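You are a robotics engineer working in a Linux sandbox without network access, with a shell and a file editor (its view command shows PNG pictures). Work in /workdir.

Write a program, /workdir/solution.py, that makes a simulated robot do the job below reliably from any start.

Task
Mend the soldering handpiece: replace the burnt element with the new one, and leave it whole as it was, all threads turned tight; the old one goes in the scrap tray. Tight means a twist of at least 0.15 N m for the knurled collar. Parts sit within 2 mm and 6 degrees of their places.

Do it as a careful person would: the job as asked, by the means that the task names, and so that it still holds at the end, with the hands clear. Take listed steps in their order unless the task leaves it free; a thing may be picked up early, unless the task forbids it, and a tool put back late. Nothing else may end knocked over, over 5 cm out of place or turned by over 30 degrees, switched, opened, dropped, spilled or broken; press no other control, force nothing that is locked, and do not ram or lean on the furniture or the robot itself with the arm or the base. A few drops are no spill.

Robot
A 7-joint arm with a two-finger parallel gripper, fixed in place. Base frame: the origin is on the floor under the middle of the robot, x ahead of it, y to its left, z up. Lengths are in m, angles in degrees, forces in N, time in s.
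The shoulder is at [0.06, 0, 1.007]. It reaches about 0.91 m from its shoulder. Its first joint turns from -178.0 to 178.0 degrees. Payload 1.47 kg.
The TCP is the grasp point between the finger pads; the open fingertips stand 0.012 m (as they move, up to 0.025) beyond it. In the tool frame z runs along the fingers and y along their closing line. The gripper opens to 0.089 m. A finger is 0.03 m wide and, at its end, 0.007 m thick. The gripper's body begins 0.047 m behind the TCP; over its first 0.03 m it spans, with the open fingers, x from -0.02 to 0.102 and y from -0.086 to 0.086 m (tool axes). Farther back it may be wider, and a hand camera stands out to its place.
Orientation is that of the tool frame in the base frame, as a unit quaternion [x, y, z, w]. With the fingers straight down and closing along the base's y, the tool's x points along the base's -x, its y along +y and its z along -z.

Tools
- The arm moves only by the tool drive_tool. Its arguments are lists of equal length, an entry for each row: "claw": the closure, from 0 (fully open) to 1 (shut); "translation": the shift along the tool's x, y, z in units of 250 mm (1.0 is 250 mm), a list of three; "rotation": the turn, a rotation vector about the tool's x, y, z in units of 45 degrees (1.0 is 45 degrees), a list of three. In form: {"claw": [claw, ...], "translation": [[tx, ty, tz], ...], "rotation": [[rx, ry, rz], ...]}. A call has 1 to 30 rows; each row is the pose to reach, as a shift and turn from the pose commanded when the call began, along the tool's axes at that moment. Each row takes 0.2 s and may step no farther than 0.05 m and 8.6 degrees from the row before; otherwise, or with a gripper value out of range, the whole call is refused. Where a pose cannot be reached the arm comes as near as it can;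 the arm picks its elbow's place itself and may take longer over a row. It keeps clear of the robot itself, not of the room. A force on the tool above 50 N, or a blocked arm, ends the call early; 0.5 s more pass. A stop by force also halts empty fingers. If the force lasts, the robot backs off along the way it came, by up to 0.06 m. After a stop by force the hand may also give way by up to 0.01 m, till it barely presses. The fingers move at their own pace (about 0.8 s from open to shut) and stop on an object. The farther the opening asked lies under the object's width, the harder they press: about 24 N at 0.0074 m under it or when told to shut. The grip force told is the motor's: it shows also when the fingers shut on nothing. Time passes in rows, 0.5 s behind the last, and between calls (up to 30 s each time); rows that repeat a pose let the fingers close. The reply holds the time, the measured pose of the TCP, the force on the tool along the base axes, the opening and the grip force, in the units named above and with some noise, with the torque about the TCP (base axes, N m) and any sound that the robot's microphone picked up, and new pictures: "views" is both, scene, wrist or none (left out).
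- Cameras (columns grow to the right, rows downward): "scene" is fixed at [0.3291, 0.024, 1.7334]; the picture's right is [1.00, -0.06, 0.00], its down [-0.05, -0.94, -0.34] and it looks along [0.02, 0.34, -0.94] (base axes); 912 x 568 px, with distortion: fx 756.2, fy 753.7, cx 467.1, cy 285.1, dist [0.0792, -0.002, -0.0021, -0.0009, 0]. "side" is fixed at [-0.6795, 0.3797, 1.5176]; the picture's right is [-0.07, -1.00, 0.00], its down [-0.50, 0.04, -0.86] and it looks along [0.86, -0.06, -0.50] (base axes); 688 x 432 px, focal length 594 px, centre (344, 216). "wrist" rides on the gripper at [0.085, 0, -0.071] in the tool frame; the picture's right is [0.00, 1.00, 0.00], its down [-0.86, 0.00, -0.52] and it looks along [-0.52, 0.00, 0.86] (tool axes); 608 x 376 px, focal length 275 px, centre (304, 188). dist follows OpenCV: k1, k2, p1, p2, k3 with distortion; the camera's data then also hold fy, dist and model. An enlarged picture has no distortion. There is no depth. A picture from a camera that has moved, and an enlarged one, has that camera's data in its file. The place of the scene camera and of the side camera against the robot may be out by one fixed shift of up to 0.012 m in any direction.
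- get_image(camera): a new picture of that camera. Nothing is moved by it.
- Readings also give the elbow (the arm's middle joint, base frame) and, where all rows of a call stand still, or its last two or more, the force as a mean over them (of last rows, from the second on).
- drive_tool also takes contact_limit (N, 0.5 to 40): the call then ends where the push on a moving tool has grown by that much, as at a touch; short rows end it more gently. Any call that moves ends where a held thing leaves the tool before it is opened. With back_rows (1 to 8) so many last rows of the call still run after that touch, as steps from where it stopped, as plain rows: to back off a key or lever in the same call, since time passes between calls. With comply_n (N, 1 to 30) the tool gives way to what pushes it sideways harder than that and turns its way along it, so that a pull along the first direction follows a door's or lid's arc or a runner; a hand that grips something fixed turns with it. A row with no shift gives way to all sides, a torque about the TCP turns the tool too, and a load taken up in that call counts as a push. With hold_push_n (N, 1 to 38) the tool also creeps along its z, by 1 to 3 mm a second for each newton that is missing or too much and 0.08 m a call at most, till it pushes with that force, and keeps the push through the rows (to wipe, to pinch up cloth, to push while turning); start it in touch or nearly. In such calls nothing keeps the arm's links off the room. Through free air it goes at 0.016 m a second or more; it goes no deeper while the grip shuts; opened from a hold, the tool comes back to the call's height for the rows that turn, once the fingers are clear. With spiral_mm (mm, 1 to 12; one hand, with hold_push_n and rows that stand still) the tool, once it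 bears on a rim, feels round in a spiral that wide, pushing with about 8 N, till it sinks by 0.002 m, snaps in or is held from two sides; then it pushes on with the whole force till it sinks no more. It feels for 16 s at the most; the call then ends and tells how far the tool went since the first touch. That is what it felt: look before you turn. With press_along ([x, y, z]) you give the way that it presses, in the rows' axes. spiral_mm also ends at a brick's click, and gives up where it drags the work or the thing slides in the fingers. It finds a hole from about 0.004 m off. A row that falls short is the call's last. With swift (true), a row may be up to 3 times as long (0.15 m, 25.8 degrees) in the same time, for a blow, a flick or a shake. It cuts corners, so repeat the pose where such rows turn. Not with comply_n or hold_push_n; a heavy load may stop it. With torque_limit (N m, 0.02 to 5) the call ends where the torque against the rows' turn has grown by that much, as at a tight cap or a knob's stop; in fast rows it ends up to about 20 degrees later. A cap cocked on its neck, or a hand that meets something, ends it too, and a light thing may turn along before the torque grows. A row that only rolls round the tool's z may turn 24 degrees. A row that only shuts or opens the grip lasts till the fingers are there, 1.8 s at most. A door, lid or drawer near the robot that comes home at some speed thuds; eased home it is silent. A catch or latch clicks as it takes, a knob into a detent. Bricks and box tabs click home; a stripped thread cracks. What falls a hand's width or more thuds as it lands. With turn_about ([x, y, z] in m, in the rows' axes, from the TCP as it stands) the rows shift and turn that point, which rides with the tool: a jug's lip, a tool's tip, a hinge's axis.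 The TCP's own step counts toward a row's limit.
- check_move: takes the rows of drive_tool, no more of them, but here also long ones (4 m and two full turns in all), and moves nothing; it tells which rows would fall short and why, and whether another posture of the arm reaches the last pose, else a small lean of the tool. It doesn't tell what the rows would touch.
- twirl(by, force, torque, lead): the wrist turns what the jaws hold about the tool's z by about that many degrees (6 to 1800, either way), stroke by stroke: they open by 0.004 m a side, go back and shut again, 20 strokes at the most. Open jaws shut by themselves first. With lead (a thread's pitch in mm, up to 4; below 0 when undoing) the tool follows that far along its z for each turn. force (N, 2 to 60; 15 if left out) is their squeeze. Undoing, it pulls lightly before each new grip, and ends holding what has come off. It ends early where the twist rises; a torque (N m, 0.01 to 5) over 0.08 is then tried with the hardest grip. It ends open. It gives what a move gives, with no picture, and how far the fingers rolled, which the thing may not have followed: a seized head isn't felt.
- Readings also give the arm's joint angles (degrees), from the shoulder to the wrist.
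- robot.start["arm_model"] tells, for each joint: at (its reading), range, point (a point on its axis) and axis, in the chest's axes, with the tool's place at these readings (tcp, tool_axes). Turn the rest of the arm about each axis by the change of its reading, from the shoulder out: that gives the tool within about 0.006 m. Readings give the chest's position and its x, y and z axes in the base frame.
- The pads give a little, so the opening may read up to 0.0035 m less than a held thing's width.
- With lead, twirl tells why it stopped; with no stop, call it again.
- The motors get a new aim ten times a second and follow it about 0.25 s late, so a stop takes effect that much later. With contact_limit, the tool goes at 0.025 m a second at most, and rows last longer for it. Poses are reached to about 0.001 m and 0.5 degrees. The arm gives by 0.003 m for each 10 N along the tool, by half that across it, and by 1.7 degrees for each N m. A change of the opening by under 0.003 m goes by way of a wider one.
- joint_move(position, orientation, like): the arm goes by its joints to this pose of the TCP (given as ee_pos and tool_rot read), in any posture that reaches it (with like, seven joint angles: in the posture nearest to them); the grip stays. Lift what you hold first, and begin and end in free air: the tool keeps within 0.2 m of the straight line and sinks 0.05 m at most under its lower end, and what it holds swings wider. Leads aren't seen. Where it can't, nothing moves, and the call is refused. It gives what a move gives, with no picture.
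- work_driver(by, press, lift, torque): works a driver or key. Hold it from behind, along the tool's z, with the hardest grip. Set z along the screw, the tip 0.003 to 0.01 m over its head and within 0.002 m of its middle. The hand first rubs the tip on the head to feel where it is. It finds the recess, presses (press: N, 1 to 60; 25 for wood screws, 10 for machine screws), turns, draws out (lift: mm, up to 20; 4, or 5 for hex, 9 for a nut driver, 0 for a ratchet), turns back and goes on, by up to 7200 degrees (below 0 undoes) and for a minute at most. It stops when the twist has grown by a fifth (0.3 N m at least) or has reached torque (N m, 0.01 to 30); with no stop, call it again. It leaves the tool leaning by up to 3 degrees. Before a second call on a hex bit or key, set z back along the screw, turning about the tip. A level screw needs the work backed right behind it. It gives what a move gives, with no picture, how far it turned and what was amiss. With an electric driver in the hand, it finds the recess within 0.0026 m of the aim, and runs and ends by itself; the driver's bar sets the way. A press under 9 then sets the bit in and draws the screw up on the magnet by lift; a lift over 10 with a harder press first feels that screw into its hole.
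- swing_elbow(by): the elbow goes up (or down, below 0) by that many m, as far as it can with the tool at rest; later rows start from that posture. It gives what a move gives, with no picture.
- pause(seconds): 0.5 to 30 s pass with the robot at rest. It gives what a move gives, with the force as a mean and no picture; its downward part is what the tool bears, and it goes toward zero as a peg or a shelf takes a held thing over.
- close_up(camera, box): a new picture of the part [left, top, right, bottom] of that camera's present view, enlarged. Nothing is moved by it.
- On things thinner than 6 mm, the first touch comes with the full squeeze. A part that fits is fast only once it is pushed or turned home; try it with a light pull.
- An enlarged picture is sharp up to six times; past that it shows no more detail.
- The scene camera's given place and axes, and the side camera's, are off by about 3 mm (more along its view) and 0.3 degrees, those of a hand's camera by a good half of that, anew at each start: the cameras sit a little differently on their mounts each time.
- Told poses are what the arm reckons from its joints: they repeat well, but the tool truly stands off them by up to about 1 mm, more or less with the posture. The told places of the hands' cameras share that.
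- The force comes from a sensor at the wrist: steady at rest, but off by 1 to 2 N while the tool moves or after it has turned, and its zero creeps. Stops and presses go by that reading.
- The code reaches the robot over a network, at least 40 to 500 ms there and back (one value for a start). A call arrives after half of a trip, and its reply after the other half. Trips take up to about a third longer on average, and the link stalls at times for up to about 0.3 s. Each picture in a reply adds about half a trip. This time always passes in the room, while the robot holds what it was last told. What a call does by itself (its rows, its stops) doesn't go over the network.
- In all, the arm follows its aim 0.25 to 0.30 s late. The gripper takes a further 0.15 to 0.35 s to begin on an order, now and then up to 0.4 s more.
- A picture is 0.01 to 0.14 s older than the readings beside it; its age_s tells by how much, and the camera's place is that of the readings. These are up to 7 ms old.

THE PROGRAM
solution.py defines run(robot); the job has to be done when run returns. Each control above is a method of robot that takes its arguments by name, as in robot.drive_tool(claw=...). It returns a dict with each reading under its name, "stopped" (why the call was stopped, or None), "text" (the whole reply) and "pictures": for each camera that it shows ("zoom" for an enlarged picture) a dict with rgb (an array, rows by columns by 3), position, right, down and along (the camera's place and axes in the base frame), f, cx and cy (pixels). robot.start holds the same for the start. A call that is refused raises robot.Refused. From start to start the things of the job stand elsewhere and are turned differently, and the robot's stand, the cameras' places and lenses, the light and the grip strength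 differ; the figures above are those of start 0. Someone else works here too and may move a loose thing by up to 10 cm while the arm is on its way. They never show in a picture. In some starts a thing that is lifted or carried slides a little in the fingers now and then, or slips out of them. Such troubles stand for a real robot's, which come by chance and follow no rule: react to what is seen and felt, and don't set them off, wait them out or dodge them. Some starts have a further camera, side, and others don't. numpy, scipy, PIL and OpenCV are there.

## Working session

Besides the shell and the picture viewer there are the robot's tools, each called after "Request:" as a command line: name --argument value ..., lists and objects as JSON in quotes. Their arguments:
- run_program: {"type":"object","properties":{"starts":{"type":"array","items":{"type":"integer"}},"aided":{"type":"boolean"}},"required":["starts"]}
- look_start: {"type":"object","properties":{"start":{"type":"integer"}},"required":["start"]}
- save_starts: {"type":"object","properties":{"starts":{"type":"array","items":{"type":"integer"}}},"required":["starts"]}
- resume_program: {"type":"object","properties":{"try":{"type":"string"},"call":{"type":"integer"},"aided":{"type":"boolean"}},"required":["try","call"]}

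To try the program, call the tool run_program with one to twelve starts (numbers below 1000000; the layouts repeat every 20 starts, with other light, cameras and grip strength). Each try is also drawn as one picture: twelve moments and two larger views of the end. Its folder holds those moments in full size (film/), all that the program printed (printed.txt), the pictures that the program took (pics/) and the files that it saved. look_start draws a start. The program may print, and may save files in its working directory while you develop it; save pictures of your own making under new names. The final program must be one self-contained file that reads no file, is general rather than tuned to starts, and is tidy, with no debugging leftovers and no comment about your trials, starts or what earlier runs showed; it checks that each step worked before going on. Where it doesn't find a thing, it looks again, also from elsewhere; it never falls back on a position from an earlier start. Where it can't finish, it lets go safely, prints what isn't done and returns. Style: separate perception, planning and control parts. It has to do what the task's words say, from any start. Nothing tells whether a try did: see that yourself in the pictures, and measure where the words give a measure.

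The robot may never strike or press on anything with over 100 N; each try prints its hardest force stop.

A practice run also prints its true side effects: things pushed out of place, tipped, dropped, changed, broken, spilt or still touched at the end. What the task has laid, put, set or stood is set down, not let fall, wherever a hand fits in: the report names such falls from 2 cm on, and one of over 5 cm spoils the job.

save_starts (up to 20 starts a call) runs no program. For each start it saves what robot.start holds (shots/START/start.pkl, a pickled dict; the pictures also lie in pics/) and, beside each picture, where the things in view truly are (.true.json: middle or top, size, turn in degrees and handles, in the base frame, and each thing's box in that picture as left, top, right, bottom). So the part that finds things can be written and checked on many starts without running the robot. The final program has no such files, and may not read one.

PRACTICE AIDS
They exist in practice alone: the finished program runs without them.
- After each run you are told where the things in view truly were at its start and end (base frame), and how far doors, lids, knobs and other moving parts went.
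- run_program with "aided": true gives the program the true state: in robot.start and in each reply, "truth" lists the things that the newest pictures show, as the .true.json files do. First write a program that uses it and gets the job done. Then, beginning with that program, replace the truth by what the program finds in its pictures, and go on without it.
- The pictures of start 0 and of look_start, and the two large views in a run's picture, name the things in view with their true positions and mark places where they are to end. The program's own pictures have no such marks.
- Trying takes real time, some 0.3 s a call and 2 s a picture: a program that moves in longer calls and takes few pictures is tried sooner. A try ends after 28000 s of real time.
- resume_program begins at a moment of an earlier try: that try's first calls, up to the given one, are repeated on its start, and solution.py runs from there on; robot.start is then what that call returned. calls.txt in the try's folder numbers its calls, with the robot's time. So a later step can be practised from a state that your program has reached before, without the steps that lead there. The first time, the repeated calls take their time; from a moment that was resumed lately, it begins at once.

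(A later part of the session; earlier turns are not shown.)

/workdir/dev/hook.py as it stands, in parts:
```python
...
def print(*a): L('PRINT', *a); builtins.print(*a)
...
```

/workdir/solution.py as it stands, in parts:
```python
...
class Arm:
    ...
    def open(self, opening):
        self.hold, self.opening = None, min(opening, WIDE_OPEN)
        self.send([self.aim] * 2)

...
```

```bash
cd /workdir && cat dev/build.sh && bash dev/build.sh && cmp solution.py dev/solution_v1.py && echo IDENTICAL && wc -l solution.py && python3 -c "import ast;ast.parse(open('solution.py').read());print('parses')" && grep -n -i -E "open\(|np\.load|pickle|imread|imwrite|truth|\.save\(|debug" solution.py; ls
```

```text
#!/bin/bash
# build.sh [extra dev files]
cd /workdir && cat src/*.py "$@" > solution.py && python3 -m py_compile solution.py && wc -l solution.py
2033 solution.py
IDENTICAL
2033 solution.py
parses
1360:    def open(self, opening):
1365:        self.open(0.0)
1368:            self.open(hold.opening)
1375:        self.open(hold.opening)
1627:        self.arm.open(WIDE_OPEN)
1816:        self.arm.open(opening)
1824:        arm.open(opening)
1826:        arm.open(0.0)
1830:        arm.open(opening)
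1938:            arm.open(arm.width + FINGER_ROOM / 2)
1948:        self.arm.open(opening)
__pycache__
dev
m.png
m0.png
m1.png
pics
runs
shots
solution.py
src
start0
```

Request:
run_program --starts '[52000,52101,52202,52303,52405,52507,52608,52710,52818,52919]'

```text
start 52000: the program ran to its end; ended at 1071 s after 469 calls; force stops 0; side effects: none; picture: runs/024_start52000/film.png
truly, at the start (base frame, m): copper soldering bit middle [0.428, 0.371, 0.91], turned -45.0 degrees; steel barrel middle [0.428, 0.371, 0.885], turned -45.0 degrees; new element middle [0.232, 0.402, 0.787], turned -52.0 degrees; knurled collar middle [0.428, 0.371, 0.853], turned -45.0 degrees; scrap top [0.523, 0.28, 0.744], turned -14.0 degrees; scrap tray middle [0.523, 0.28, 0.754], turned -14.0 degrees; remote control middle [0.608, 0.049, 0.748], turned -41.0 degrees
truly, at the end (base frame, m): copper soldering bit middle [0.428, 0.371, 0.91], turned 0.0 degrees; steel barrel middle [0.428, 0.371, 0.885], turned -46.0 degrees; new element middle [0.428, 0.371, 0.875], turned -82.0 degrees; knurled collar middle [0.428, 0.371, 0.853], turned 142.0 degrees; burnt element middle [0.521, 0.281, 0.748], turned 173.0 degrees; scrap top [0.523, 0.28, 0.744], turned -14.0 degrees; scrap tray middle [0.523, 0.28, 0.754], turned -14.0 degrees; leaflet middle [0.636, 0.479, 0.873], turned -46.0 degrees; repaired tuner middle [0.72, 0.164, 0.749], turned -50.0 degrees; remote control middle [0.608, 0.049, 0.748], turned -41.0 degrees; black peg rest middle [0.295, 0.451, 0.756], turned -52.0 degrees; white return box inner wall middle [0.732, 0.031, 0.741], turned to -0.0 degrees (shut 90.0, open 0.0)
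truly, parts that move: white return box inner wall turns from 90 (shut) to 0 (open) degrees: -0 at the start, -0 to -0 on the way, -0 at the end; white return box wall top turns from 90 (shut) to 0 (open) degrees: -0 at the start, -0 to -0 on the way, -0 at the end; white return box front wall turns from 90 (shut) to 0 (open) degrees: -0 at the start, -0 to -0 on the way, -0 at the end; white return box left front ear turns from 90 (shut) to 0 (open) degrees: -0 at the start, -0 to -0 on the way, -0 at the end; white return box right front ear turns from 90 (shut) to 0 (open) degrees: -0 at the start, -0 to -0 on the way, -0 at the end
The handpiece is mended.

start 52101: the program ran to its end; ended at 935 s after 437 calls; force stops 0; side effects: none; picture: runs/024_start52101/film.png
truly, at the start (base frame, m): copper soldering bit middle [0.428, 0.442, 0.91], turned -45.0 degrees; steel barrel middle [0.428, 0.442, 0.885], turned -45.0 degrees; new element middle [0.239, 0.453, 0.787], turned -53.0 degrees; knurled collar middle [0.428, 0.442, 0.853], turned -45.0 degrees; scrap top [0.462, 0.295, 0.744], turned -46.0 degrees; scrap tray middle [0.462, 0.295, 0.754], turned -46.0 degrees; black peg rest middle [0.303, 0.501, 0.756], turned -53.0 degrees; remote control middle [0.608, 0.12, 0.748], turned -41.0 degrees; leaflet middle [0.636, 0.564, 0.873], turned -54.0 degrees
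truly, at the end (base frame, m): copper soldering bit middle [0.428, 0.442, 0.91], turned -48.0 degrees; steel barrel middle [0.428, 0.442, 0.885], turned -46.0 degrees; new element middle [0.428, 0.442, 0.875], turned -73.0 degrees; knurled collar middle [0.428, 0.442, 0.853], turned -104.0 degrees; burnt element middle [0.463, 0.294, 0.748], turned 146.0 degrees; scrap top [0.462, 0.295, 0.744], turned -46.0 degrees; scrap tray middle [0.462, 0.295, 0.754], turned -46.0 degrees; remote control middle [0.608, 0.12, 0.748], turned -41.0 degrees; leaflet middle [0.636, 0.564, 0.873], turned -54.0 degrees; repaired tuner middle [0.72, 0.234, 0.749], turned -50.0 degrees; black peg rest middle [0.303, 0.501, 0.756], turned -53.0 degrees; white return box inner wall middle [0.732, 0.102, 0.741], turned to -0.0 degrees (shut 90.0, open 0.0)
truly, parts that move: white return box inner wall turns from 90 (shut) to 0 (open) degrees: -0 at the start, -0 to -0 on the way, -0 at the end; white return box wall top turns from 90 (shut) to 0 (open) degrees: -0 at the start, -0 to -0 on the way, -0 at the end; white return box front wall turns from 90 (shut) to 0 (open) degrees: -0 at the start, -0 to -0 on the way, -0 at the end; white return box left front ear turns from 90 (shut) to 0 (open) degrees: -0 at the start, -0 to -0 on the way, -0 at the end; white return box right front ear turns from 90 (shut) to 0 (open) degrees: -0 at the start, -0 to -0 on the way, -0 at the end
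The handpiece is mended.

start 52202: the program ran to its end; ended at 935 s after 401 calls; force stops 0; side effects: none; picture: runs/024_start52202/film.png
truly, at the start (base frame, m): copper soldering bit middle [0.463, 0.477, 0.91], turned -45.0 degrees; steel barrel middle [0.463, 0.477, 0.885], turned -45.0 degrees; new element middle [0.241, 0.473, 0.787], turned -59.0 degrees; knurled collar middle [0.463, 0.477, 0.853], turned -45.0 degrees; scrap top [0.494, 0.376, 0.744], turned -47.0 degrees
truly, at the end (base frame, m): copper soldering bit middle [0.463, 0.477, 0.91], turned -38.0 degrees; steel barrel middle [0.463, 0.477, 0.885], turned -47.0 degrees; new element middle [0.463, 0.477, 0.875], turned -78.0 degrees; knurled collar middle [0.463, 0.477, 0.853], turned -95.0 degrees; burnt element middle [0.493, 0.378, 0.748], turned -110.0 degrees; scrap top [0.494, 0.376, 0.744], turned -47.0 degrees; scrap tray middle [0.494, 0.376, 0.754], turned -47.0 degrees; leaflet middle [0.662, 0.588, 0.873], turned -46.0 degrees; remote control middle [0.643, 0.156, 0.748], turned -41.0 degrees; repaired tuner middle [0.755, 0.27, 0.749], turned -50.0 degrees; black peg rest middle [0.309, 0.515, 0.756], turned -59.0 degrees; white return box inner wall middle [0.768, 0.137, 0.741], turned to -0.0 degrees (shut 90.0, open 0.0)
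truly, parts that move: white return box inner wall turns from 90 (shut) to 0 (open) degrees: -0 at the start, -0 to -0 on the way, -0 at the end; white return box wall top turns from 90 (shut) to 0 (open) degrees: -0 at the start, -0 to -0 on the way, -0 at the end; white return box front wall turns from 90 (shut) to 0 (open) degrees: -0 at the start, -0 to -0 on the way, -0 at the end; white return box right front ear turns from 90 (shut) to 0 (open) degrees: -0 at the start, -0 to -0 on the way, -0 at the end; white return box left front ear turns from 90 (shut) to 0 (open) degrees: -0 at the start, -0 to -0 on the way, -0 at the end
The handpiece is mended.

start 52303: the program ran to its end; ended at 936 s after 393 calls; force stops 0; side effects: none; picture: runs/024_start52303/film.png
truly, at the start (base frame, m): copper soldering bit middle [0.463, 0.548, 0.91], turned -45.0 degrees; steel barrel middle [0.463, 0.548, 0.885], turned -45.0 degrees; new element middle [0.347, 0.479, 0.787], turned -11.0 degrees; knurled collar middle [0.463, 0.548, 0.853], turned -45.0 degrees; scrap top [0.567, 0.481, 0.744], turned -55.0 degrees; black peg rest middle [0.362, 0.558, 0.756], turned -11.0 degrees
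truly, at the end (base frame, m): copper soldering bit middle [0.463, 0.548, 0.91], turned -22.0 degrees; steel barrel middle [0.463, 0.548, 0.885], turned -45.0 degrees; new element middle [0.463, 0.548, 0.875], turned -21.0 degrees; knurled collar middle [0.463, 0.548, 0.853], turned -65.0 degrees; burnt element middle [0.569, 0.48, 0.748], turned -160.0 degrees; scrap top [0.567, 0.481, 0.744], turned -55.0 degrees; scrap tray middle [0.567, 0.481, 0.754], turned -55.0 degrees; leaflet middle [0.628, 0.725, 0.873], turned -46.0 degrees; black peg rest middle [0.362, 0.558, 0.756], turned -11.0 degrees
truly, parts that move: white return box inner wall turns from 90 (shut) to 0 (open) degrees: -0 at the start, -0 to -0 on the way, -0 at the end; white return box wall top turns from 90 (shut) to 0 (open) degrees: -0 at the start, -0 to -0 on the way, -0 at the end; white return box front wall turns from 90 (shut) to 0 (open) degrees: -0 at the start, -0 to -0 on the way, -0 at the end; white return box left front ear turns from 90 (shut) to 0 (open) degrees: -0 at the start, -0 to -0 on the way, -0 at the end; white return box right front ear turns from 90 (shut) to 0 (open) degrees: -0 at the start, -0 to -0 on the way, -0 at the end
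The handpiece is mended.

start 52405: the program ran to its end; ended at 1060 s after 458 calls; force stops 0; side effects: none; picture: runs/024_start52405/film.png
truly, at the start (base frame, m): copper soldering bit middle [0.357, 0.513, 0.91], turned -45.0 degrees; steel barrel middle [0.357, 0.513, 0.885], turned -45.0 degrees; new element middle [0.164, 0.474, 0.787], turned -48.0 degrees; knurled collar middle [0.357, 0.513, 0.853], turned -45.0 degrees; scrap top [0.484, 0.441, 0.744], turned -60.0 degrees; black peg rest middle [0.224, 0.527, 0.756], turned -48.0 degrees
truly, at the end (base frame, m): copper soldering bit middle [0.357, 0.513, 0.91], turned 0.0 degrees; steel barrel middle [0.357, 0.513, 0.885], turned -51.0 degrees; new element middle [0.357, 0.513, 0.875], turned -67.0 degrees; knurled collar middle [0.357, 0.513, 0.853], turned -19.0 degrees; burnt element middle [0.488, 0.446, 0.748], turned -78.0 degrees; scrap top [0.484, 0.441, 0.744], turned -60.0 degrees; scrap tray middle [0.484, 0.441, 0.754], turned -60.0 degrees; leaflet middle [0.568, 0.662, 0.873], turned -43.0 degrees; repaired tuner middle [0.649, 0.305, 0.749], turned -50.0 degrees; remote control middle [0.537, 0.191, 0.748], turned -41.0 degrees; white return box inner wall middle [0.662, 0.173, 0.741], turned to -0.0 degrees (shut 90.0, open 0.0); white return box wall top middle [0.682, 0.152, 0.741], turned to -0.0 degrees (shut 90.0, open 0.0); black peg rest middle [0.225, 0.529, 0.756], turned -48.0 degrees; white return box left front ear middle [0.784, 0.21, 0.741], turned to -0.0 degrees (shut 90.0, open 0.0)
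truly, parts that move: white return box inner wall turns from 90 (shut) to 0 (open) degrees: -0 at the start, -0 to -0 on the way, -0 at the end; white return box wall top turns from 90 (shut) to 0 (open) degrees: -0 at the start, -0 to -0 on the way, -0 at the end; white return box front wall turns from 90 (shut) to 0 (open) degrees: -0 at the start, -0 to -0 on the way, -0 at the end; white return box left front ear turns from 90 (shut) to 0 (open) degrees: -0 at the start, -0 to -0 on the way, -0 at the end; white return box right front ear turns from 90 (shut) to 0 (open) degrees: -0 at the start, -0 to -0 on the way, -0 at the end
The handpiece is mended.

start 52507: the program ran to its end; ended at 1165 s after 466 calls; force stops 0; side effects: none; picture: runs/024_start52507/film.png
truly, at the start (base frame, m): copper soldering bit middle [0.428, 0.442, 0.91], turned -45.0 degrees; steel barrel middle [0.428, 0.442, 0.885], turned -45.0 degrees; new element middle [0.243, 0.434, 0.787], turned -29.0 degrees; knurled collar middle [0.428, 0.442, 0.853], turned -45.0 degrees; scrap top [0.541, 0.306, 0.744], turned -115.0 degrees; black peg rest middle [0.282, 0.505, 0.756], turned -29.0 degrees
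truly, at the end (base frame, m): copper soldering bit middle [0.428, 0.442, 0.91], turned 44.0 degrees; steel barrel middle [0.428, 0.442, 0.885], turned -46.0 degrees; new element middle [0.428, 0.442, 0.875], turned -48.0 degrees; knurled collar middle [0.428, 0.442, 0.853], turned -117.0 degrees; burnt element middle [0.54, 0.307, 0.748], turned 55.0 degrees; scrap top [0.541, 0.306, 0.744], turned -115.0 degrees; scrap tray middle [0.541, 0.306, 0.754], turned -115.0 degrees; repaired tuner middle [0.72, 0.234, 0.749], turned -50.0 degrees; remote control middle [0.608, 0.12, 0.748], turned -41.0 degrees; leaflet middle [0.622, 0.576, 0.873], turned -47.0 degrees; white return box inner wall middle [0.732, 0.102, 0.741], turned to -0.0 degrees (shut 90.0, open 0.0); white return box wall top middle [0.753, 0.081, 0.741], turned to -0.0 degrees (shut 90.0, open 0.0); black peg rest middle [0.282, 0.505, 0.756], turned -29.0 degrees; white return box front wall middle [0.774, 0.06, 0.741], turned to -0.0 degrees (shut 90.0, open 0.0)
truly, parts that move: white return box inner wall turns from 90 (shut) to 0 (open) degrees: -0 at the start, -0 to -0 on the way, -0 at the end; white return box wall top turns from 90 (shut) to 0 (open) degrees: -0 at the start, -0 to -0 on the way, -0 at the end; white return box front wall turns from 90 (shut) to 0 (open) degrees: -0 at the start, -0 to -0 on the way, -0 at the end; white return box left front ear turns from 90 (shut) to 0 (open) degrees: -0 at the start, -0 to -0 on the way, -0 at the end; white return box right front ear turns from 90 (shut) to 0 (open) degrees: -0 at the start, -0 to -0 on the way, -0 at the end
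The handpiece is mended.

start 52608: the program ran to its end; ended at 1129 s after 439 calls; force stops 0; side effects: none; picture: runs/024_start52608/film.png
truly, at the start (base frame, m): copper soldering bit middle [0.357, 0.442, 0.91], turned -45.0 degrees; steel barrel middle [0.357, 0.442, 0.885], turned -45.0 degrees; new element middle [0.152, 0.444, 0.787], turned -56.0 degrees; knurled collar middle [0.357, 0.442, 0.853], turned -45.0 degrees; scrap top [0.424, 0.289, 0.744], turned -60.0 degrees; scrap tray middle [0.424, 0.289, 0.754], turned -60.0 degrees; leaflet middle [0.546, 0.561, 0.873], turned -45.0 degrees; black peg rest middle [0.219, 0.489, 0.756], turned -56.0 degrees; remote control middle [0.537, 0.12, 0.748], turned -41.0 degrees
truly, at the end (base frame, m): copper soldering bit middle [0.357, 0.442, 0.91], turned 24.0 degrees; steel barrel middle [0.357, 0.442, 0.885], turned -49.0 degrees; new element middle [0.357, 0.442, 0.875], turned -75.0 degrees; knurled collar middle [0.357, 0.442, 0.853], turned 37.0 degrees; burnt element middle [0.418, 0.287, 0.748], turned -150.0 degrees; scrap top [0.424, 0.289, 0.744], turned -60.0 degrees; scrap tray middle [0.424, 0.289, 0.754], turned -60.0 degrees; remote control middle [0.537, 0.12, 0.748], turned -41.0 degrees; repaired tuner middle [0.649, 0.234, 0.749], turned -50.0 degrees; leaflet middle [0.546, 0.561, 0.873], turned -45.0 degrees; black peg rest middle [0.219, 0.489, 0.756], turned -56.0 degrees; white return box inner wall middle [0.662, 0.102, 0.741], turned to -0.0 degrees (shut 90.0, open 0.0); white return box wall top middle [0.682, 0.081, 0.741], turned to -0.0 degrees (shut 90.0, open 0.0)
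truly, parts that move: white return box inner wall turns from 90 (shut) to 0 (open) degrees: -0 at the start, -0 to -0 on the way, -0 at the end; white return box wall top turns from 90 (shut) to 0 (open) degrees: -0 at the start, -0 to -0 on the way, -0 at the end; white return box front wall turns from 90 (shut) to 0 (open) degrees: -0 at the start, -0 to -0 on the way, -0 at the end; white return box right front ear turns from 90 (shut) to 0 (open) degrees: -0 at the start, -0 to -0 on the way, -0 at the end; white return box left front ear turns from 90 (shut) to 0 (open) degrees: -0 at the start, -0 to -0 on the way, -0 at the end
The handpiece is mended.

start 52710: the program ran to its end; ended at 1553 s after 654 calls; force stops 0; side effects: none; picture: runs/024_start52710/film.png
truly, at the start (base frame, m): copper soldering bit middle [0.357, 0.371, 0.91], turned -45.0 degrees; steel barrel middle [0.357, 0.371, 0.885], turned -45.0 degrees; new element middle [0.194, 0.336, 0.787], turned -20.0 degrees; knurled collar middle [0.357, 0.371, 0.853], turned -45.0 degrees; scrap top [0.406, 0.247, 0.744], turned -44.0 degrees; scrap tray middle [0.406, 0.247, 0.754], turned -44.0 degrees
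truly, at the end (base frame, m): copper soldering bit middle [0.357, 0.371, 0.91], turned 31.0 degrees; steel barrel middle [0.357, 0.371, 0.885], turned -56.0 degrees; new element middle [0.357, 0.371, 0.875], turned -40.0 degrees; knurled collar middle [0.357, 0.371, 0.853], turned 75.0 degrees; burnt element middle [0.406, 0.248, 0.748], turned -130.0 degrees; scrap top [0.406, 0.247, 0.744], turned -44.0 degrees; scrap tray middle [0.406, 0.247, 0.754], turned -44.0 degrees; remote control middle [0.537, 0.049, 0.748], turned -41.0 degrees; repaired tuner middle [0.649, 0.164, 0.749], turned -50.0 degrees; leaflet middle [0.542, 0.539, 0.873], turned -41.0 degrees; black peg rest middle [0.221, 0.412, 0.756], turned -20.0 degrees; white return box inner wall middle [0.662, 0.031, 0.741], turned to -0.0 degrees (shut 90.0, open 0.0)
truly, parts that move: white return box inner wall turns from 90 (shut) to 0 (open) degrees: -0 at the start, -0 to -0 on the way, -0 at the end; white return box wall top turns from 90 (shut) to 0 (open) degrees: -0 at the start, -0 to -0 on the way, -0 at the end; white return box front wall turns from 90 (shut) to 0 (open) degrees: -0 at the start, -0 to -0 on the way, -0 at the end; white return box left front ear turns from 90 (shut) to 0 (open) degrees: -0 at the start, -0 to -0 on the way, -0 at the end; white return box right front ear turns from 90 (shut) to 0 (open) degrees: -0 at the start, -0 to -0 on the way, -0 at the end
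Trouble: the collar has left the fingers.
Trouble: the barrel has left the fingers.
The handpiece is mended.

start 52818: the program ran to its end; ended at 1089 s after 457 calls; force stops 0; side effects: none; picture: runs/024_start52818/film.png
truly, at the start (base frame, m): copper soldering bit middle [0.322, 0.477, 0.91], turned -45.0 degrees; steel barrel middle [0.322, 0.477, 0.885], turned -45.0 degrees; new element middle [0.146, 0.478, 0.787], turned -41.0 degrees; knurled collar middle [0.322, 0.477, 0.853], turned -45.0 degrees; scrap top [0.343, 0.333, 0.744], turned -45.0 degrees; scrap tray middle [0.343, 0.333, 0.754], turned -45.0 degrees; black peg rest middle [0.198, 0.539, 0.756], turned -41.0 degrees
truly, at the end (base frame, m): copper soldering bit middle [0.322, 0.477, 0.91], turned -5.0 degrees; steel barrel middle [0.322, 0.477, 0.885], turned -53.0 degrees; new element middle [0.322, 0.477, 0.875], turned -61.0 degrees; knurled collar middle [0.322, 0.477, 0.853], turned 50.0 degrees; burnt element middle [0.341, 0.335, 0.748], turned -140.0 degrees; scrap top [0.343, 0.333, 0.744], turned -45.0 degrees; scrap tray middle [0.343, 0.333, 0.754], turned -45.0 degrees; remote control middle [0.502, 0.156, 0.748], turned -41.0 degrees; black peg rest middle [0.197, 0.538, 0.756], turned -41.0 degrees; leaflet middle [0.554, 0.597, 0.873], turned -42.0 degrees; repaired tuner middle [0.614, 0.27, 0.749], turned -50.0 degrees; white return box inner wall middle [0.626, 0.137, 0.741], turned to -0.0 degrees (shut 90.0, open 0.0)
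truly, parts that move: white return box inner wall turns from 90 (shut) to 0 (open) degrees: -0 at the start, -0 to -0 on the way, -0 at the end; white return box wall top turns from 90 (shut) to 0 (open) degrees: -0 at the start, -0 to -0 on the way, -0 at the end; white return box front wall turns from 90 (shut) to 0 (open) degrees: -0 at the start, -0 to -0 on the way, -0 at the end; white return box left front ear turns from 90 (shut) to 0 (open) degrees: -0 at the start, -0 to -0 on the way, -0 at the end; white return box right front ear turns from 90 (shut) to 0 (open) degrees: -0 at the start, -0 to -0 on the way, -0 at the end
The handpiece is mended.

start 52919: the program ran to its end; ended at 1090 s after 500 calls; force stops 0; side effects: none; picture: runs/024_start52919/film.png
truly, at the start (base frame, m): copper soldering bit middle [0.286, 0.442, 0.91], turned -45.0 degrees; steel barrel middle [0.286, 0.442, 0.885], turned -45.0 degrees; new element middle [0.044, 0.461, 0.787], turned -56.0 degrees; knurled collar middle [0.286, 0.442, 0.853], turned -45.0 degrees; scrap top [0.178, 0.359, 0.744], turned 155.0 degrees; remote control middle [0.467, 0.12, 0.748], turned -41.0 degrees; repaired tuner middle [0.579, 0.234, 0.749], turned -50.0 degrees; scrap tray middle [0.178, 0.359, 0.754], turned 155.0 degrees; white return box inner wall middle [0.591, 0.102, 0.741], turned to -0.0 degrees (shut 90.0, open 0.0); leaflet middle [0.468, 0.625, 0.873], turned -45.0 degrees
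truly, at the end (base frame, m): copper soldering bit middle [0.287, 0.442, 0.91], turned -65.0 degrees; steel barrel middle [0.287, 0.442, 0.885], turned -50.0 degrees; new element middle [0.286, 0.442, 0.875], turned -85.0 degrees; knurled collar middle [0.286, 0.442, 0.853], turned -27.0 degrees; burnt element middle [0.181, 0.359, 0.748], turned 167.0 degrees; scrap top [0.178, 0.359, 0.744], turned 155.0 degrees; scrap tray middle [0.178, 0.359, 0.754], turned 155.0 degrees; black peg rest middle [0.111, 0.505, 0.756], turned -56.0 degrees; leaflet middle [0.468, 0.625, 0.873], turned -45.0 degrees
truly, parts that move: white return box inner wall turns from 90 (shut) to 0 (open) degrees: -0 at the start, -0 to -0 on the way, -0 at the end; white return box wall top turns from 90 (shut) to 0 (open) degrees: -0 at the start, -0 to -0 on the way, -0 at the end; white return box front wall turns from 90 (shut) to 0 (open) degrees: -0 at the start, -0 to -0 on the way, -0 at the end; white return box left front ear turns from 90 (shut) to 0 (open) degrees: -0 at the start, -0 to -0 on the way, -0 at the end
The handpiece is mended.
```

View /workdir/runs/024_start52710/film.png

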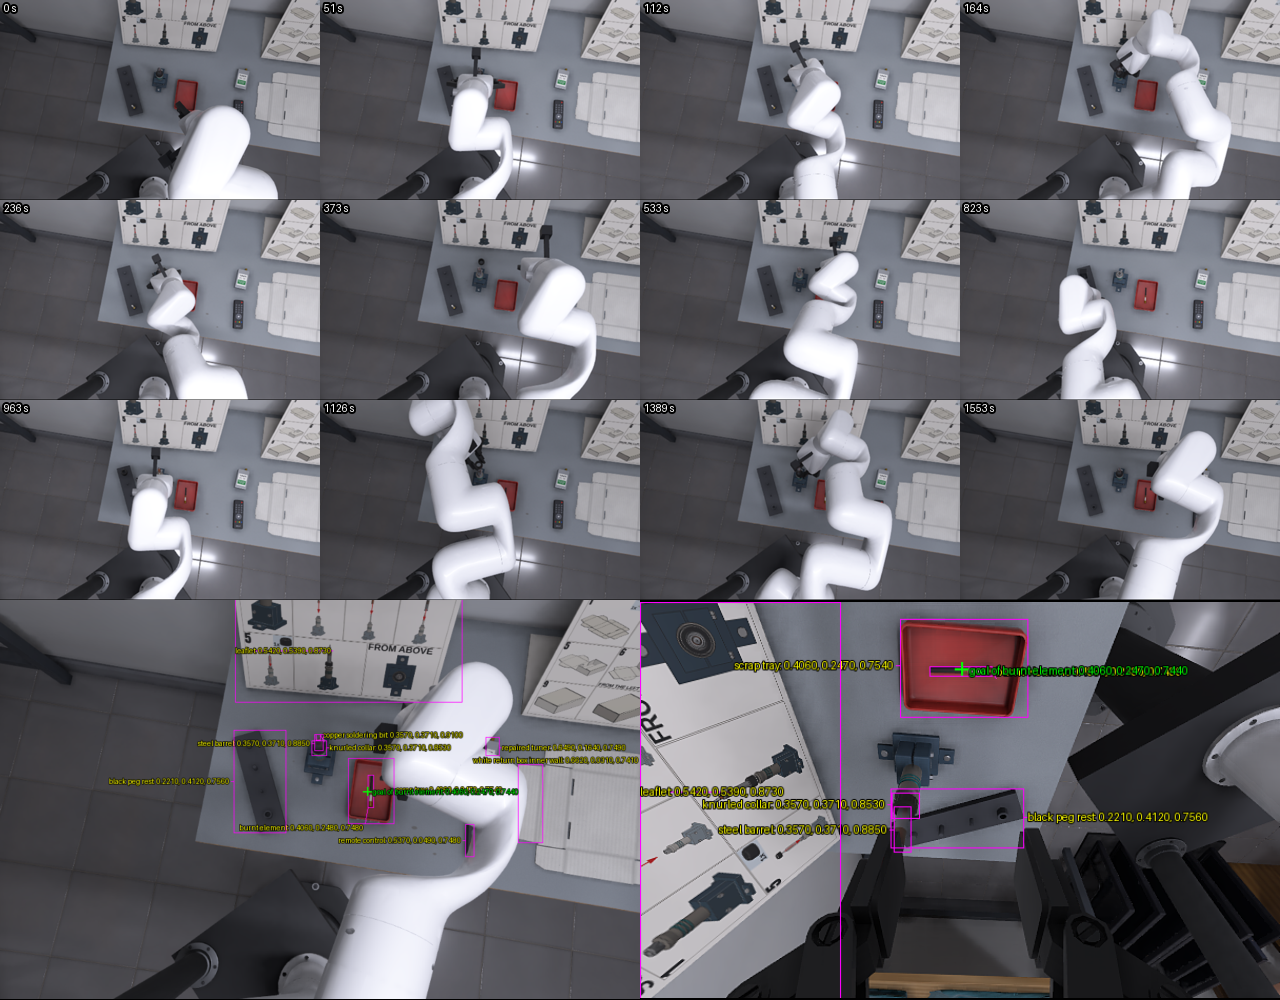

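```bash
cd /workdir/runs/024_start52710 && ls && ls film && cat printed.txt && ls pics | wc -l && grep -n -i -E "left|leaves|thud|slip|fell|sound|crack" calls.txt | cut -c1-300 | head -20; head -5 calls.txt | cut -c1-300; ls pics | tail -12
```

```text
calls.txt
film
film.png
pics
printed.txt
solution.py
00_0s.png
01_51s.png
02_112s.png
03_164s.png
04_236s.png
05_373s.png
06_533s.png
07_823s.png
08_963s.png
09_1126s.png
10_1389s.png
11_1553s.png
Trouble: the collar has left the fingers.
Trouble: the barrel has left the fingers.
The handpiece is mended.
294
1 0.2 s get_image
2 4.1 s joint_move
3 4.4 s get_image
4 7.0 s joint_move
5 7.3 s close_up
701_wrist.json
701_wrist.png
703_wrist.json
703_wrist.png
705_wrist.json
705_wrist.png
707_wrist.json
707_wrist.png
709_zoom.json
709_zoom.png
712_zoom.json
712_zoom.png
```

```bash
cd /workdir && python3 - <<'E'
import glob,os,re
from PIL import Image, ImageDraw
dirs=sorted(glob.glob('runs/024_start*'))
W,H=400,300
sheet=Image.new('RGB',(W*5,H*4))
for i,d in enumerate(dirs):
    z=sorted(glob.glob(d+'/pics/*_zoom.png'),key=lambda p:int(os.path.basename(p).split('_')[0]))
    a=Image.open(z[-1]).convert('RGB'); a.thumbnail((W,H))
    f=sorted(glob.glob(d+'/film/*.png'))[-1]
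    b=Image.open(f).convert('RGB'); b.thumbnail((W,H))
    x=(i%5)*W; y=(i//5)*2*H
    sheet.paste(a,(x,y)); sheet.paste(b,(x,y+H))
    ImageDraw.Draw(sheet).text((x+4,y+4),d[-5:],fill=(255,255,0))
sheet.save('dev/final_sheet.png')
d='runs/024_start52710/film/'
ims=[Image.open(d+n).convert('RGB').crop((280,120,720,400)).resize((880,560)) for n in ['05_373s.png','06_533s.png','07_823s.png','11_1553s.png']]
s=Image.new('RGB',(1760,1120))
for i,m in enumerate(ims): s.paste(m,((i%2)*880,(i//2)*560))
s.save('dev/final_52710.png')
E
cmp solution.py runs/024_start52710/solution.py && echo same
```

```text
same
```

View /workdir/dev/final_sheet.png

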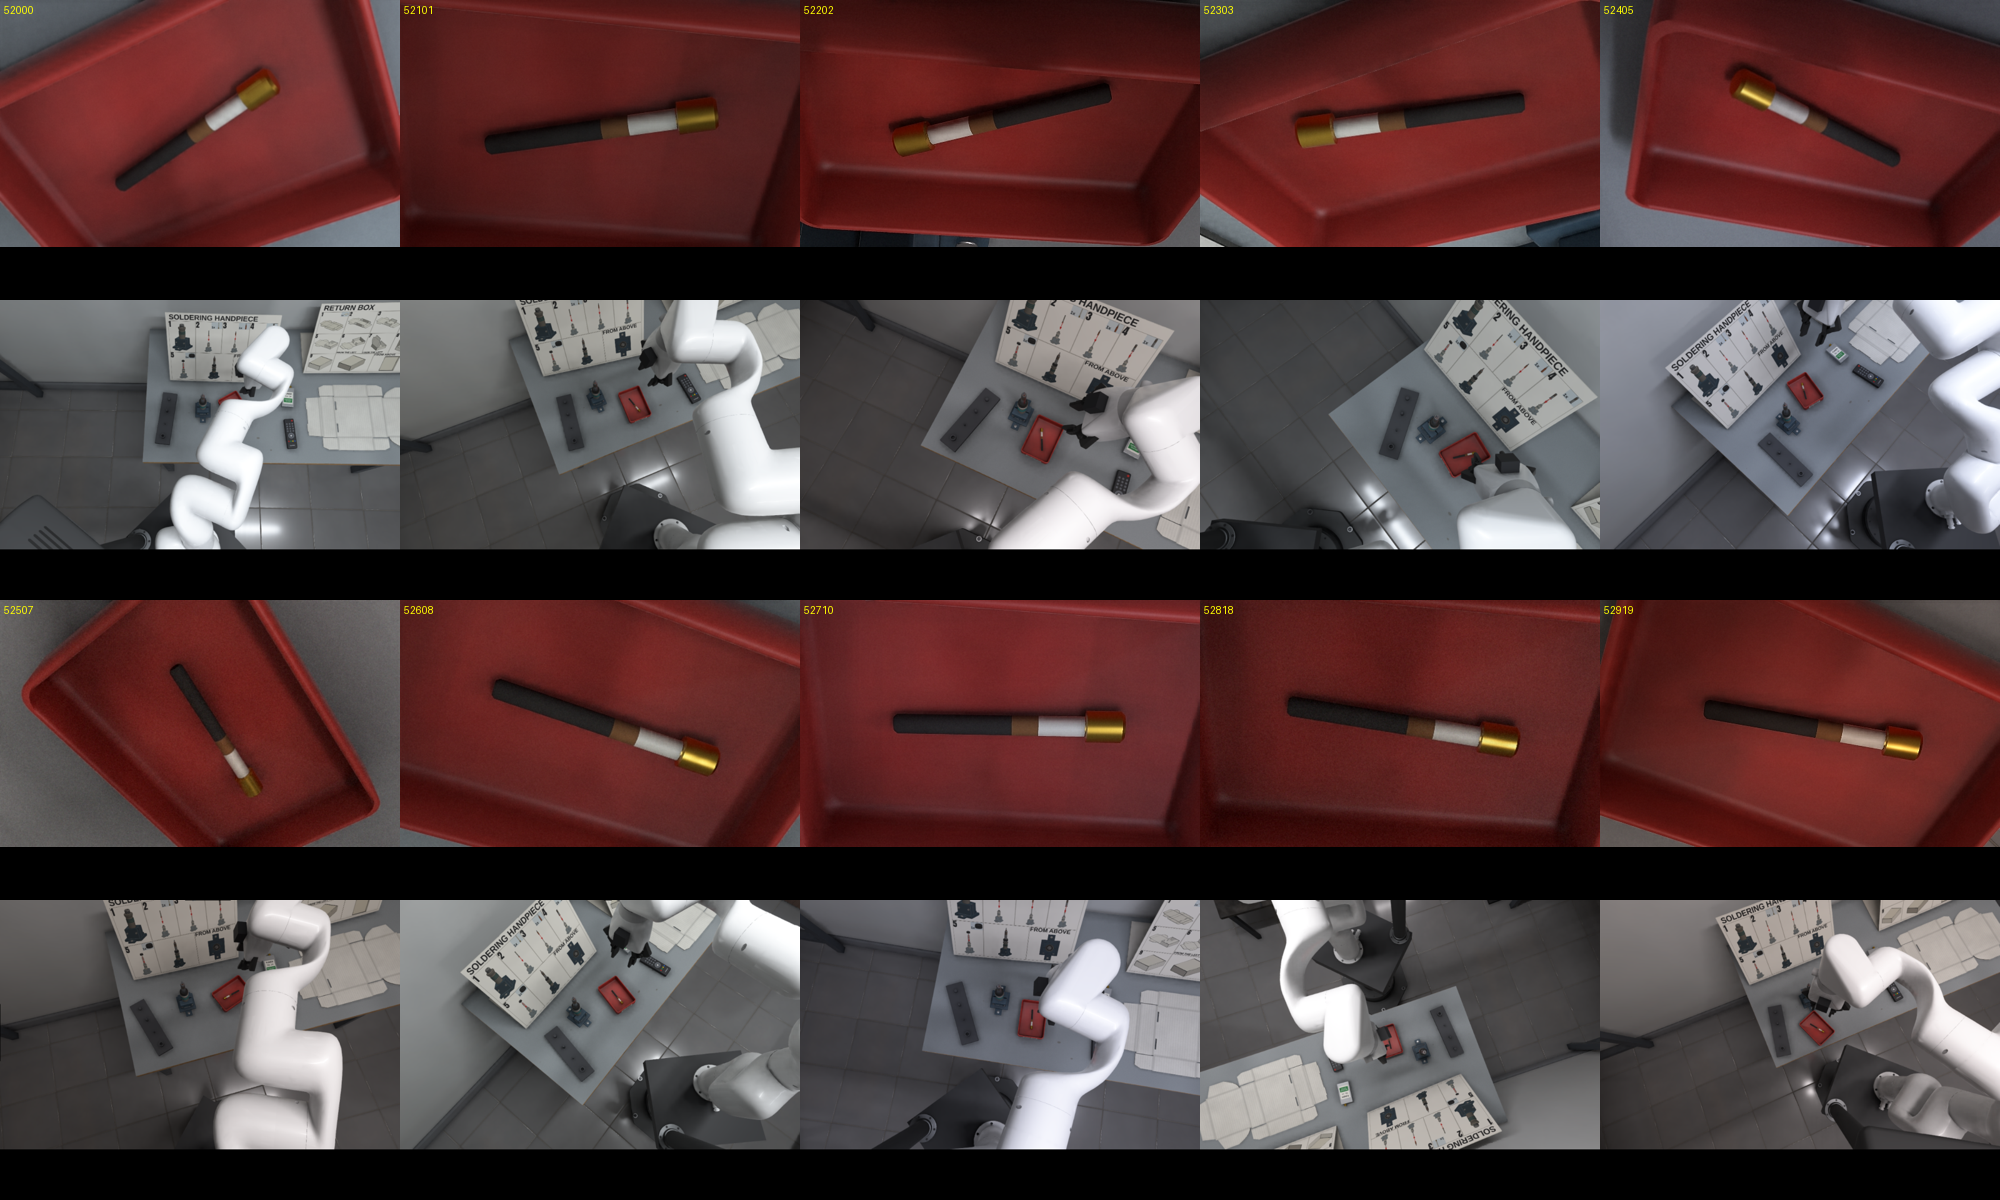

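View /workdir/dev/final_52710.png

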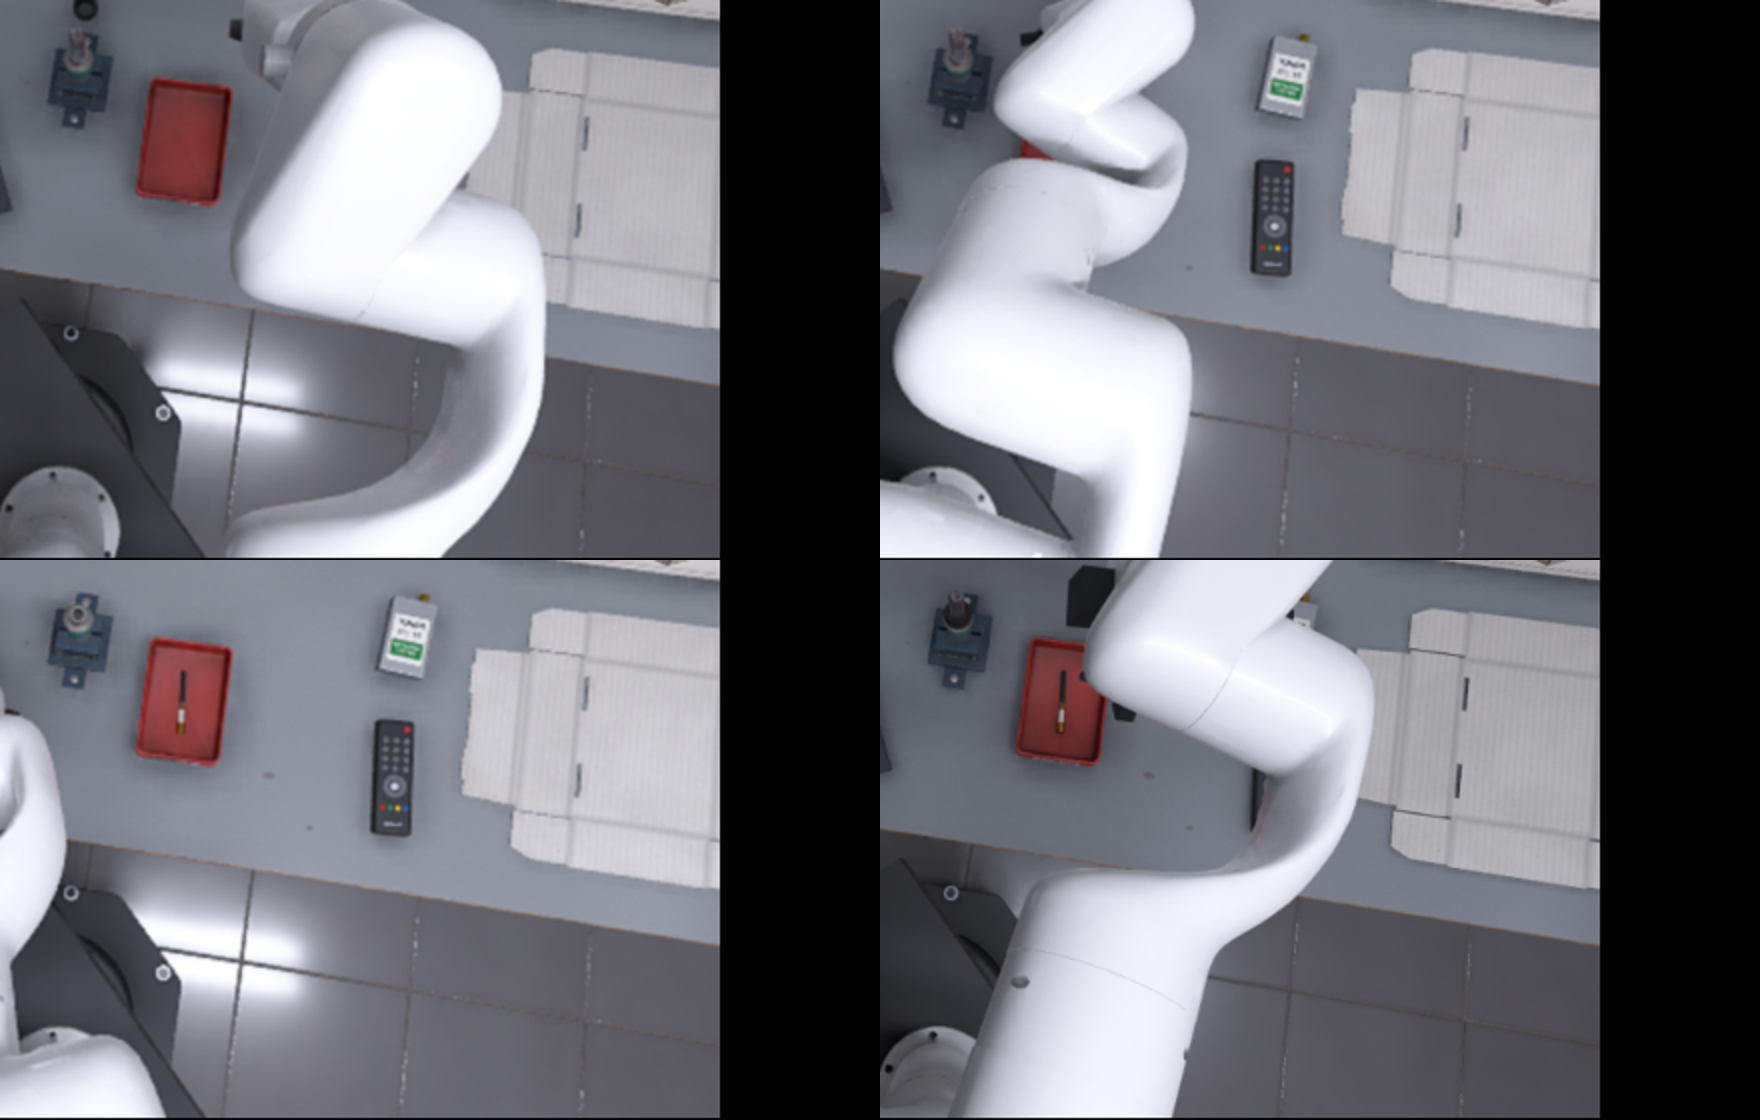

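```bash
cd /workdir && sed -n 1,140p solution.py && python3 - <<'E'
import glob,os
from PIL import Image, ImageDraw
d='runs/024_start52507'
z=sorted(glob.glob(d+'/pics/*_zoom.png'),key=lambda p:int(os.path.basename(p).split('_')[0]))
print(len(z))
W,H=250,155
n=len(z); cols=8
sheet=Image.new('RGB',(W*cols,H*((n+cols-1)//cols)))
for i,p in enumerate(z):
    a=Image.open(p).convert('RGB'); a.thumbnail((W,H))
    sheet.paste(a,((i%cols)*W,(i//cols)*H))
    ImageDraw.Draw(sheet).text(((i%cols)*W+3,(i//cols)*H+3),os.path.basename(p)[:3],fill=(255,255,0))
sheet.save('dev/final_zooms.png')
E
```

```text
"""Mend the soldering handpiece: swap the burnt element for the new one.

The file has five parts: the shapes of the things, perception (finding them in pictures),
planning (where the hand can go), control (moving and feeling) and the job's steps.
Lengths are in m unless marked as mm, angles in degrees.
"""
import contextlib
import itertools
import math
from collections import namedtuple
from functools import cached_property

import cv2
import numpy as np
from scipy.spatial.transform import Rotation

MM = 0.001
EX, EY, UP = np.eye(3)
ORIGIN = np.zeros(3)


class Trouble(Exception):
    """A step has not worked; it may be tried again."""


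class Refusal(Trouble):
    """The robot has refused a move."""


def unit(v):
    v = np.asarray(v, float)
    return v / np.maximum(np.linalg.norm(v, axis=-1, keepdims=True), 1e-12)


def level(v):
    return np.array([v[0], v[1], 0.0])


def level_distance(a, b):
    return np.linalg.norm((a - b)[..., :2], axis=-1)


def at_height(point, z):
    return np.array([point[0], point[1], z])


def heading(v):
    return math.degrees(math.atan2(v[1], v[0]))


def turn(axis, angle):
    return Rotation.from_rotvec(unit(axis) * math.radians(angle)).as_matrix()


def angle_between(a, b):
    return math.degrees(math.acos(np.clip(unit(a) @ unit(b), -1.0, 1.0)))


class Pose:
    """A place and the three axes of a frame, as the columns of R."""

    def __init__(self, p, R=None):
        self.p = np.array(p, float)
        self.R = np.eye(3) if R is None else np.array(R, float)

    @classmethod
    def along(cls, p, axis):
        """The pose with its z along the axis and its y level."""
        z = unit(axis)
        y = turn(UP, heading(z))[:, 1]
        return cls(p, np.column_stack([np.cross(y, z), y, z]))

    @property
    def axis(self):
        return self.R[:, 2]

    def __matmul__(self, other):
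        return Pose(self.apply(other.p), self.R @ other.R)

    def inverse(self):
        return Pose(-self.p @ self.R, self.R.T)

    def apply(self, points):
        return np.asarray(points) @ self.R.T + self.p

    def local(self, points):
        return (np.asarray(points) - self.p) @ self.R

    def shifted(self, by):
        return Pose(self.p + by, self.R)

    def turned(self, rotation, pivot):
        return Pose(pivot + rotation @ (self.p - pivot), rotation @ self.R)

    def spun(self, angle):
        return Pose(self.p, self.R @ turn(UP, angle))

    def angle_to(self, other):
        return math.degrees(Rotation.from_matrix(self.R.T @ other.R).magnitude())


# ----------------------------------------------------------------------------------------------
# Shapes
# ----------------------------------------------------------------------------------------------

class Lathe:
    """A round body. Its outside, bore and visible rings are (height, radius) pairs in mm."""

    def __init__(self, outside, rings, bore=((0, 0), (1, 0))):
        self.outside = np.array(outside, float) * MM
        self.rings = np.array(rings, float) * MM
        self.bore = np.array(bore, float) * MM
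        self.length = self.outside[-1, 0]
        self.radius = self.outside[:, 1].max()

    def radius_at(self, height):
        return np.interp(height, *self.outside.T)

    def contour(self, eye, step):
        """Points and tangents of the rings, and of the sides as they are seen from eye."""
        points, tangents = [], []
        away, bearing = math.hypot(eye[0], eye[1]), math.atan2(eye[1], eye[0])
        for (z0, r0), (z1, r1) in zip(self.outside, self.outside[1:]):
            if z1 - z0 < 1.5 * MM:
                continue
            grazing = (r0 + (eye[2] - z0) * (r1 - r0) / (z1 - z0)) / max(away, 1e-6)
            for side in (-1, 1) if abs(grazing) < 1 else ():
                a = bearing + side * math.acos(grazing)
                out = np.array([math.cos(a), math.sin(a), 0.0])
                line, along = sample_line(out * r0 + UP * z0, out * r1 + UP * z1, step)
                points.append(line)
                tangents.append(along)
        for z, r in self.rings:
            a = np.linspace(0, 2 * math.pi, max(12, int(8 * r / step)), endpoint=False)
            points.append(np.column_stack([r * np.cos(a), r * np.sin(a), np.full(len(a), z)]))
            tangents.append(np.column_stack([-np.sin(a), np.cos(a), np.zeros(len(a))]))
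        return np.vstack(points), np.vstack(tangents)

    def hides(self, points, eye):
        """Which of the points lie behind or inside the body."""
62
```

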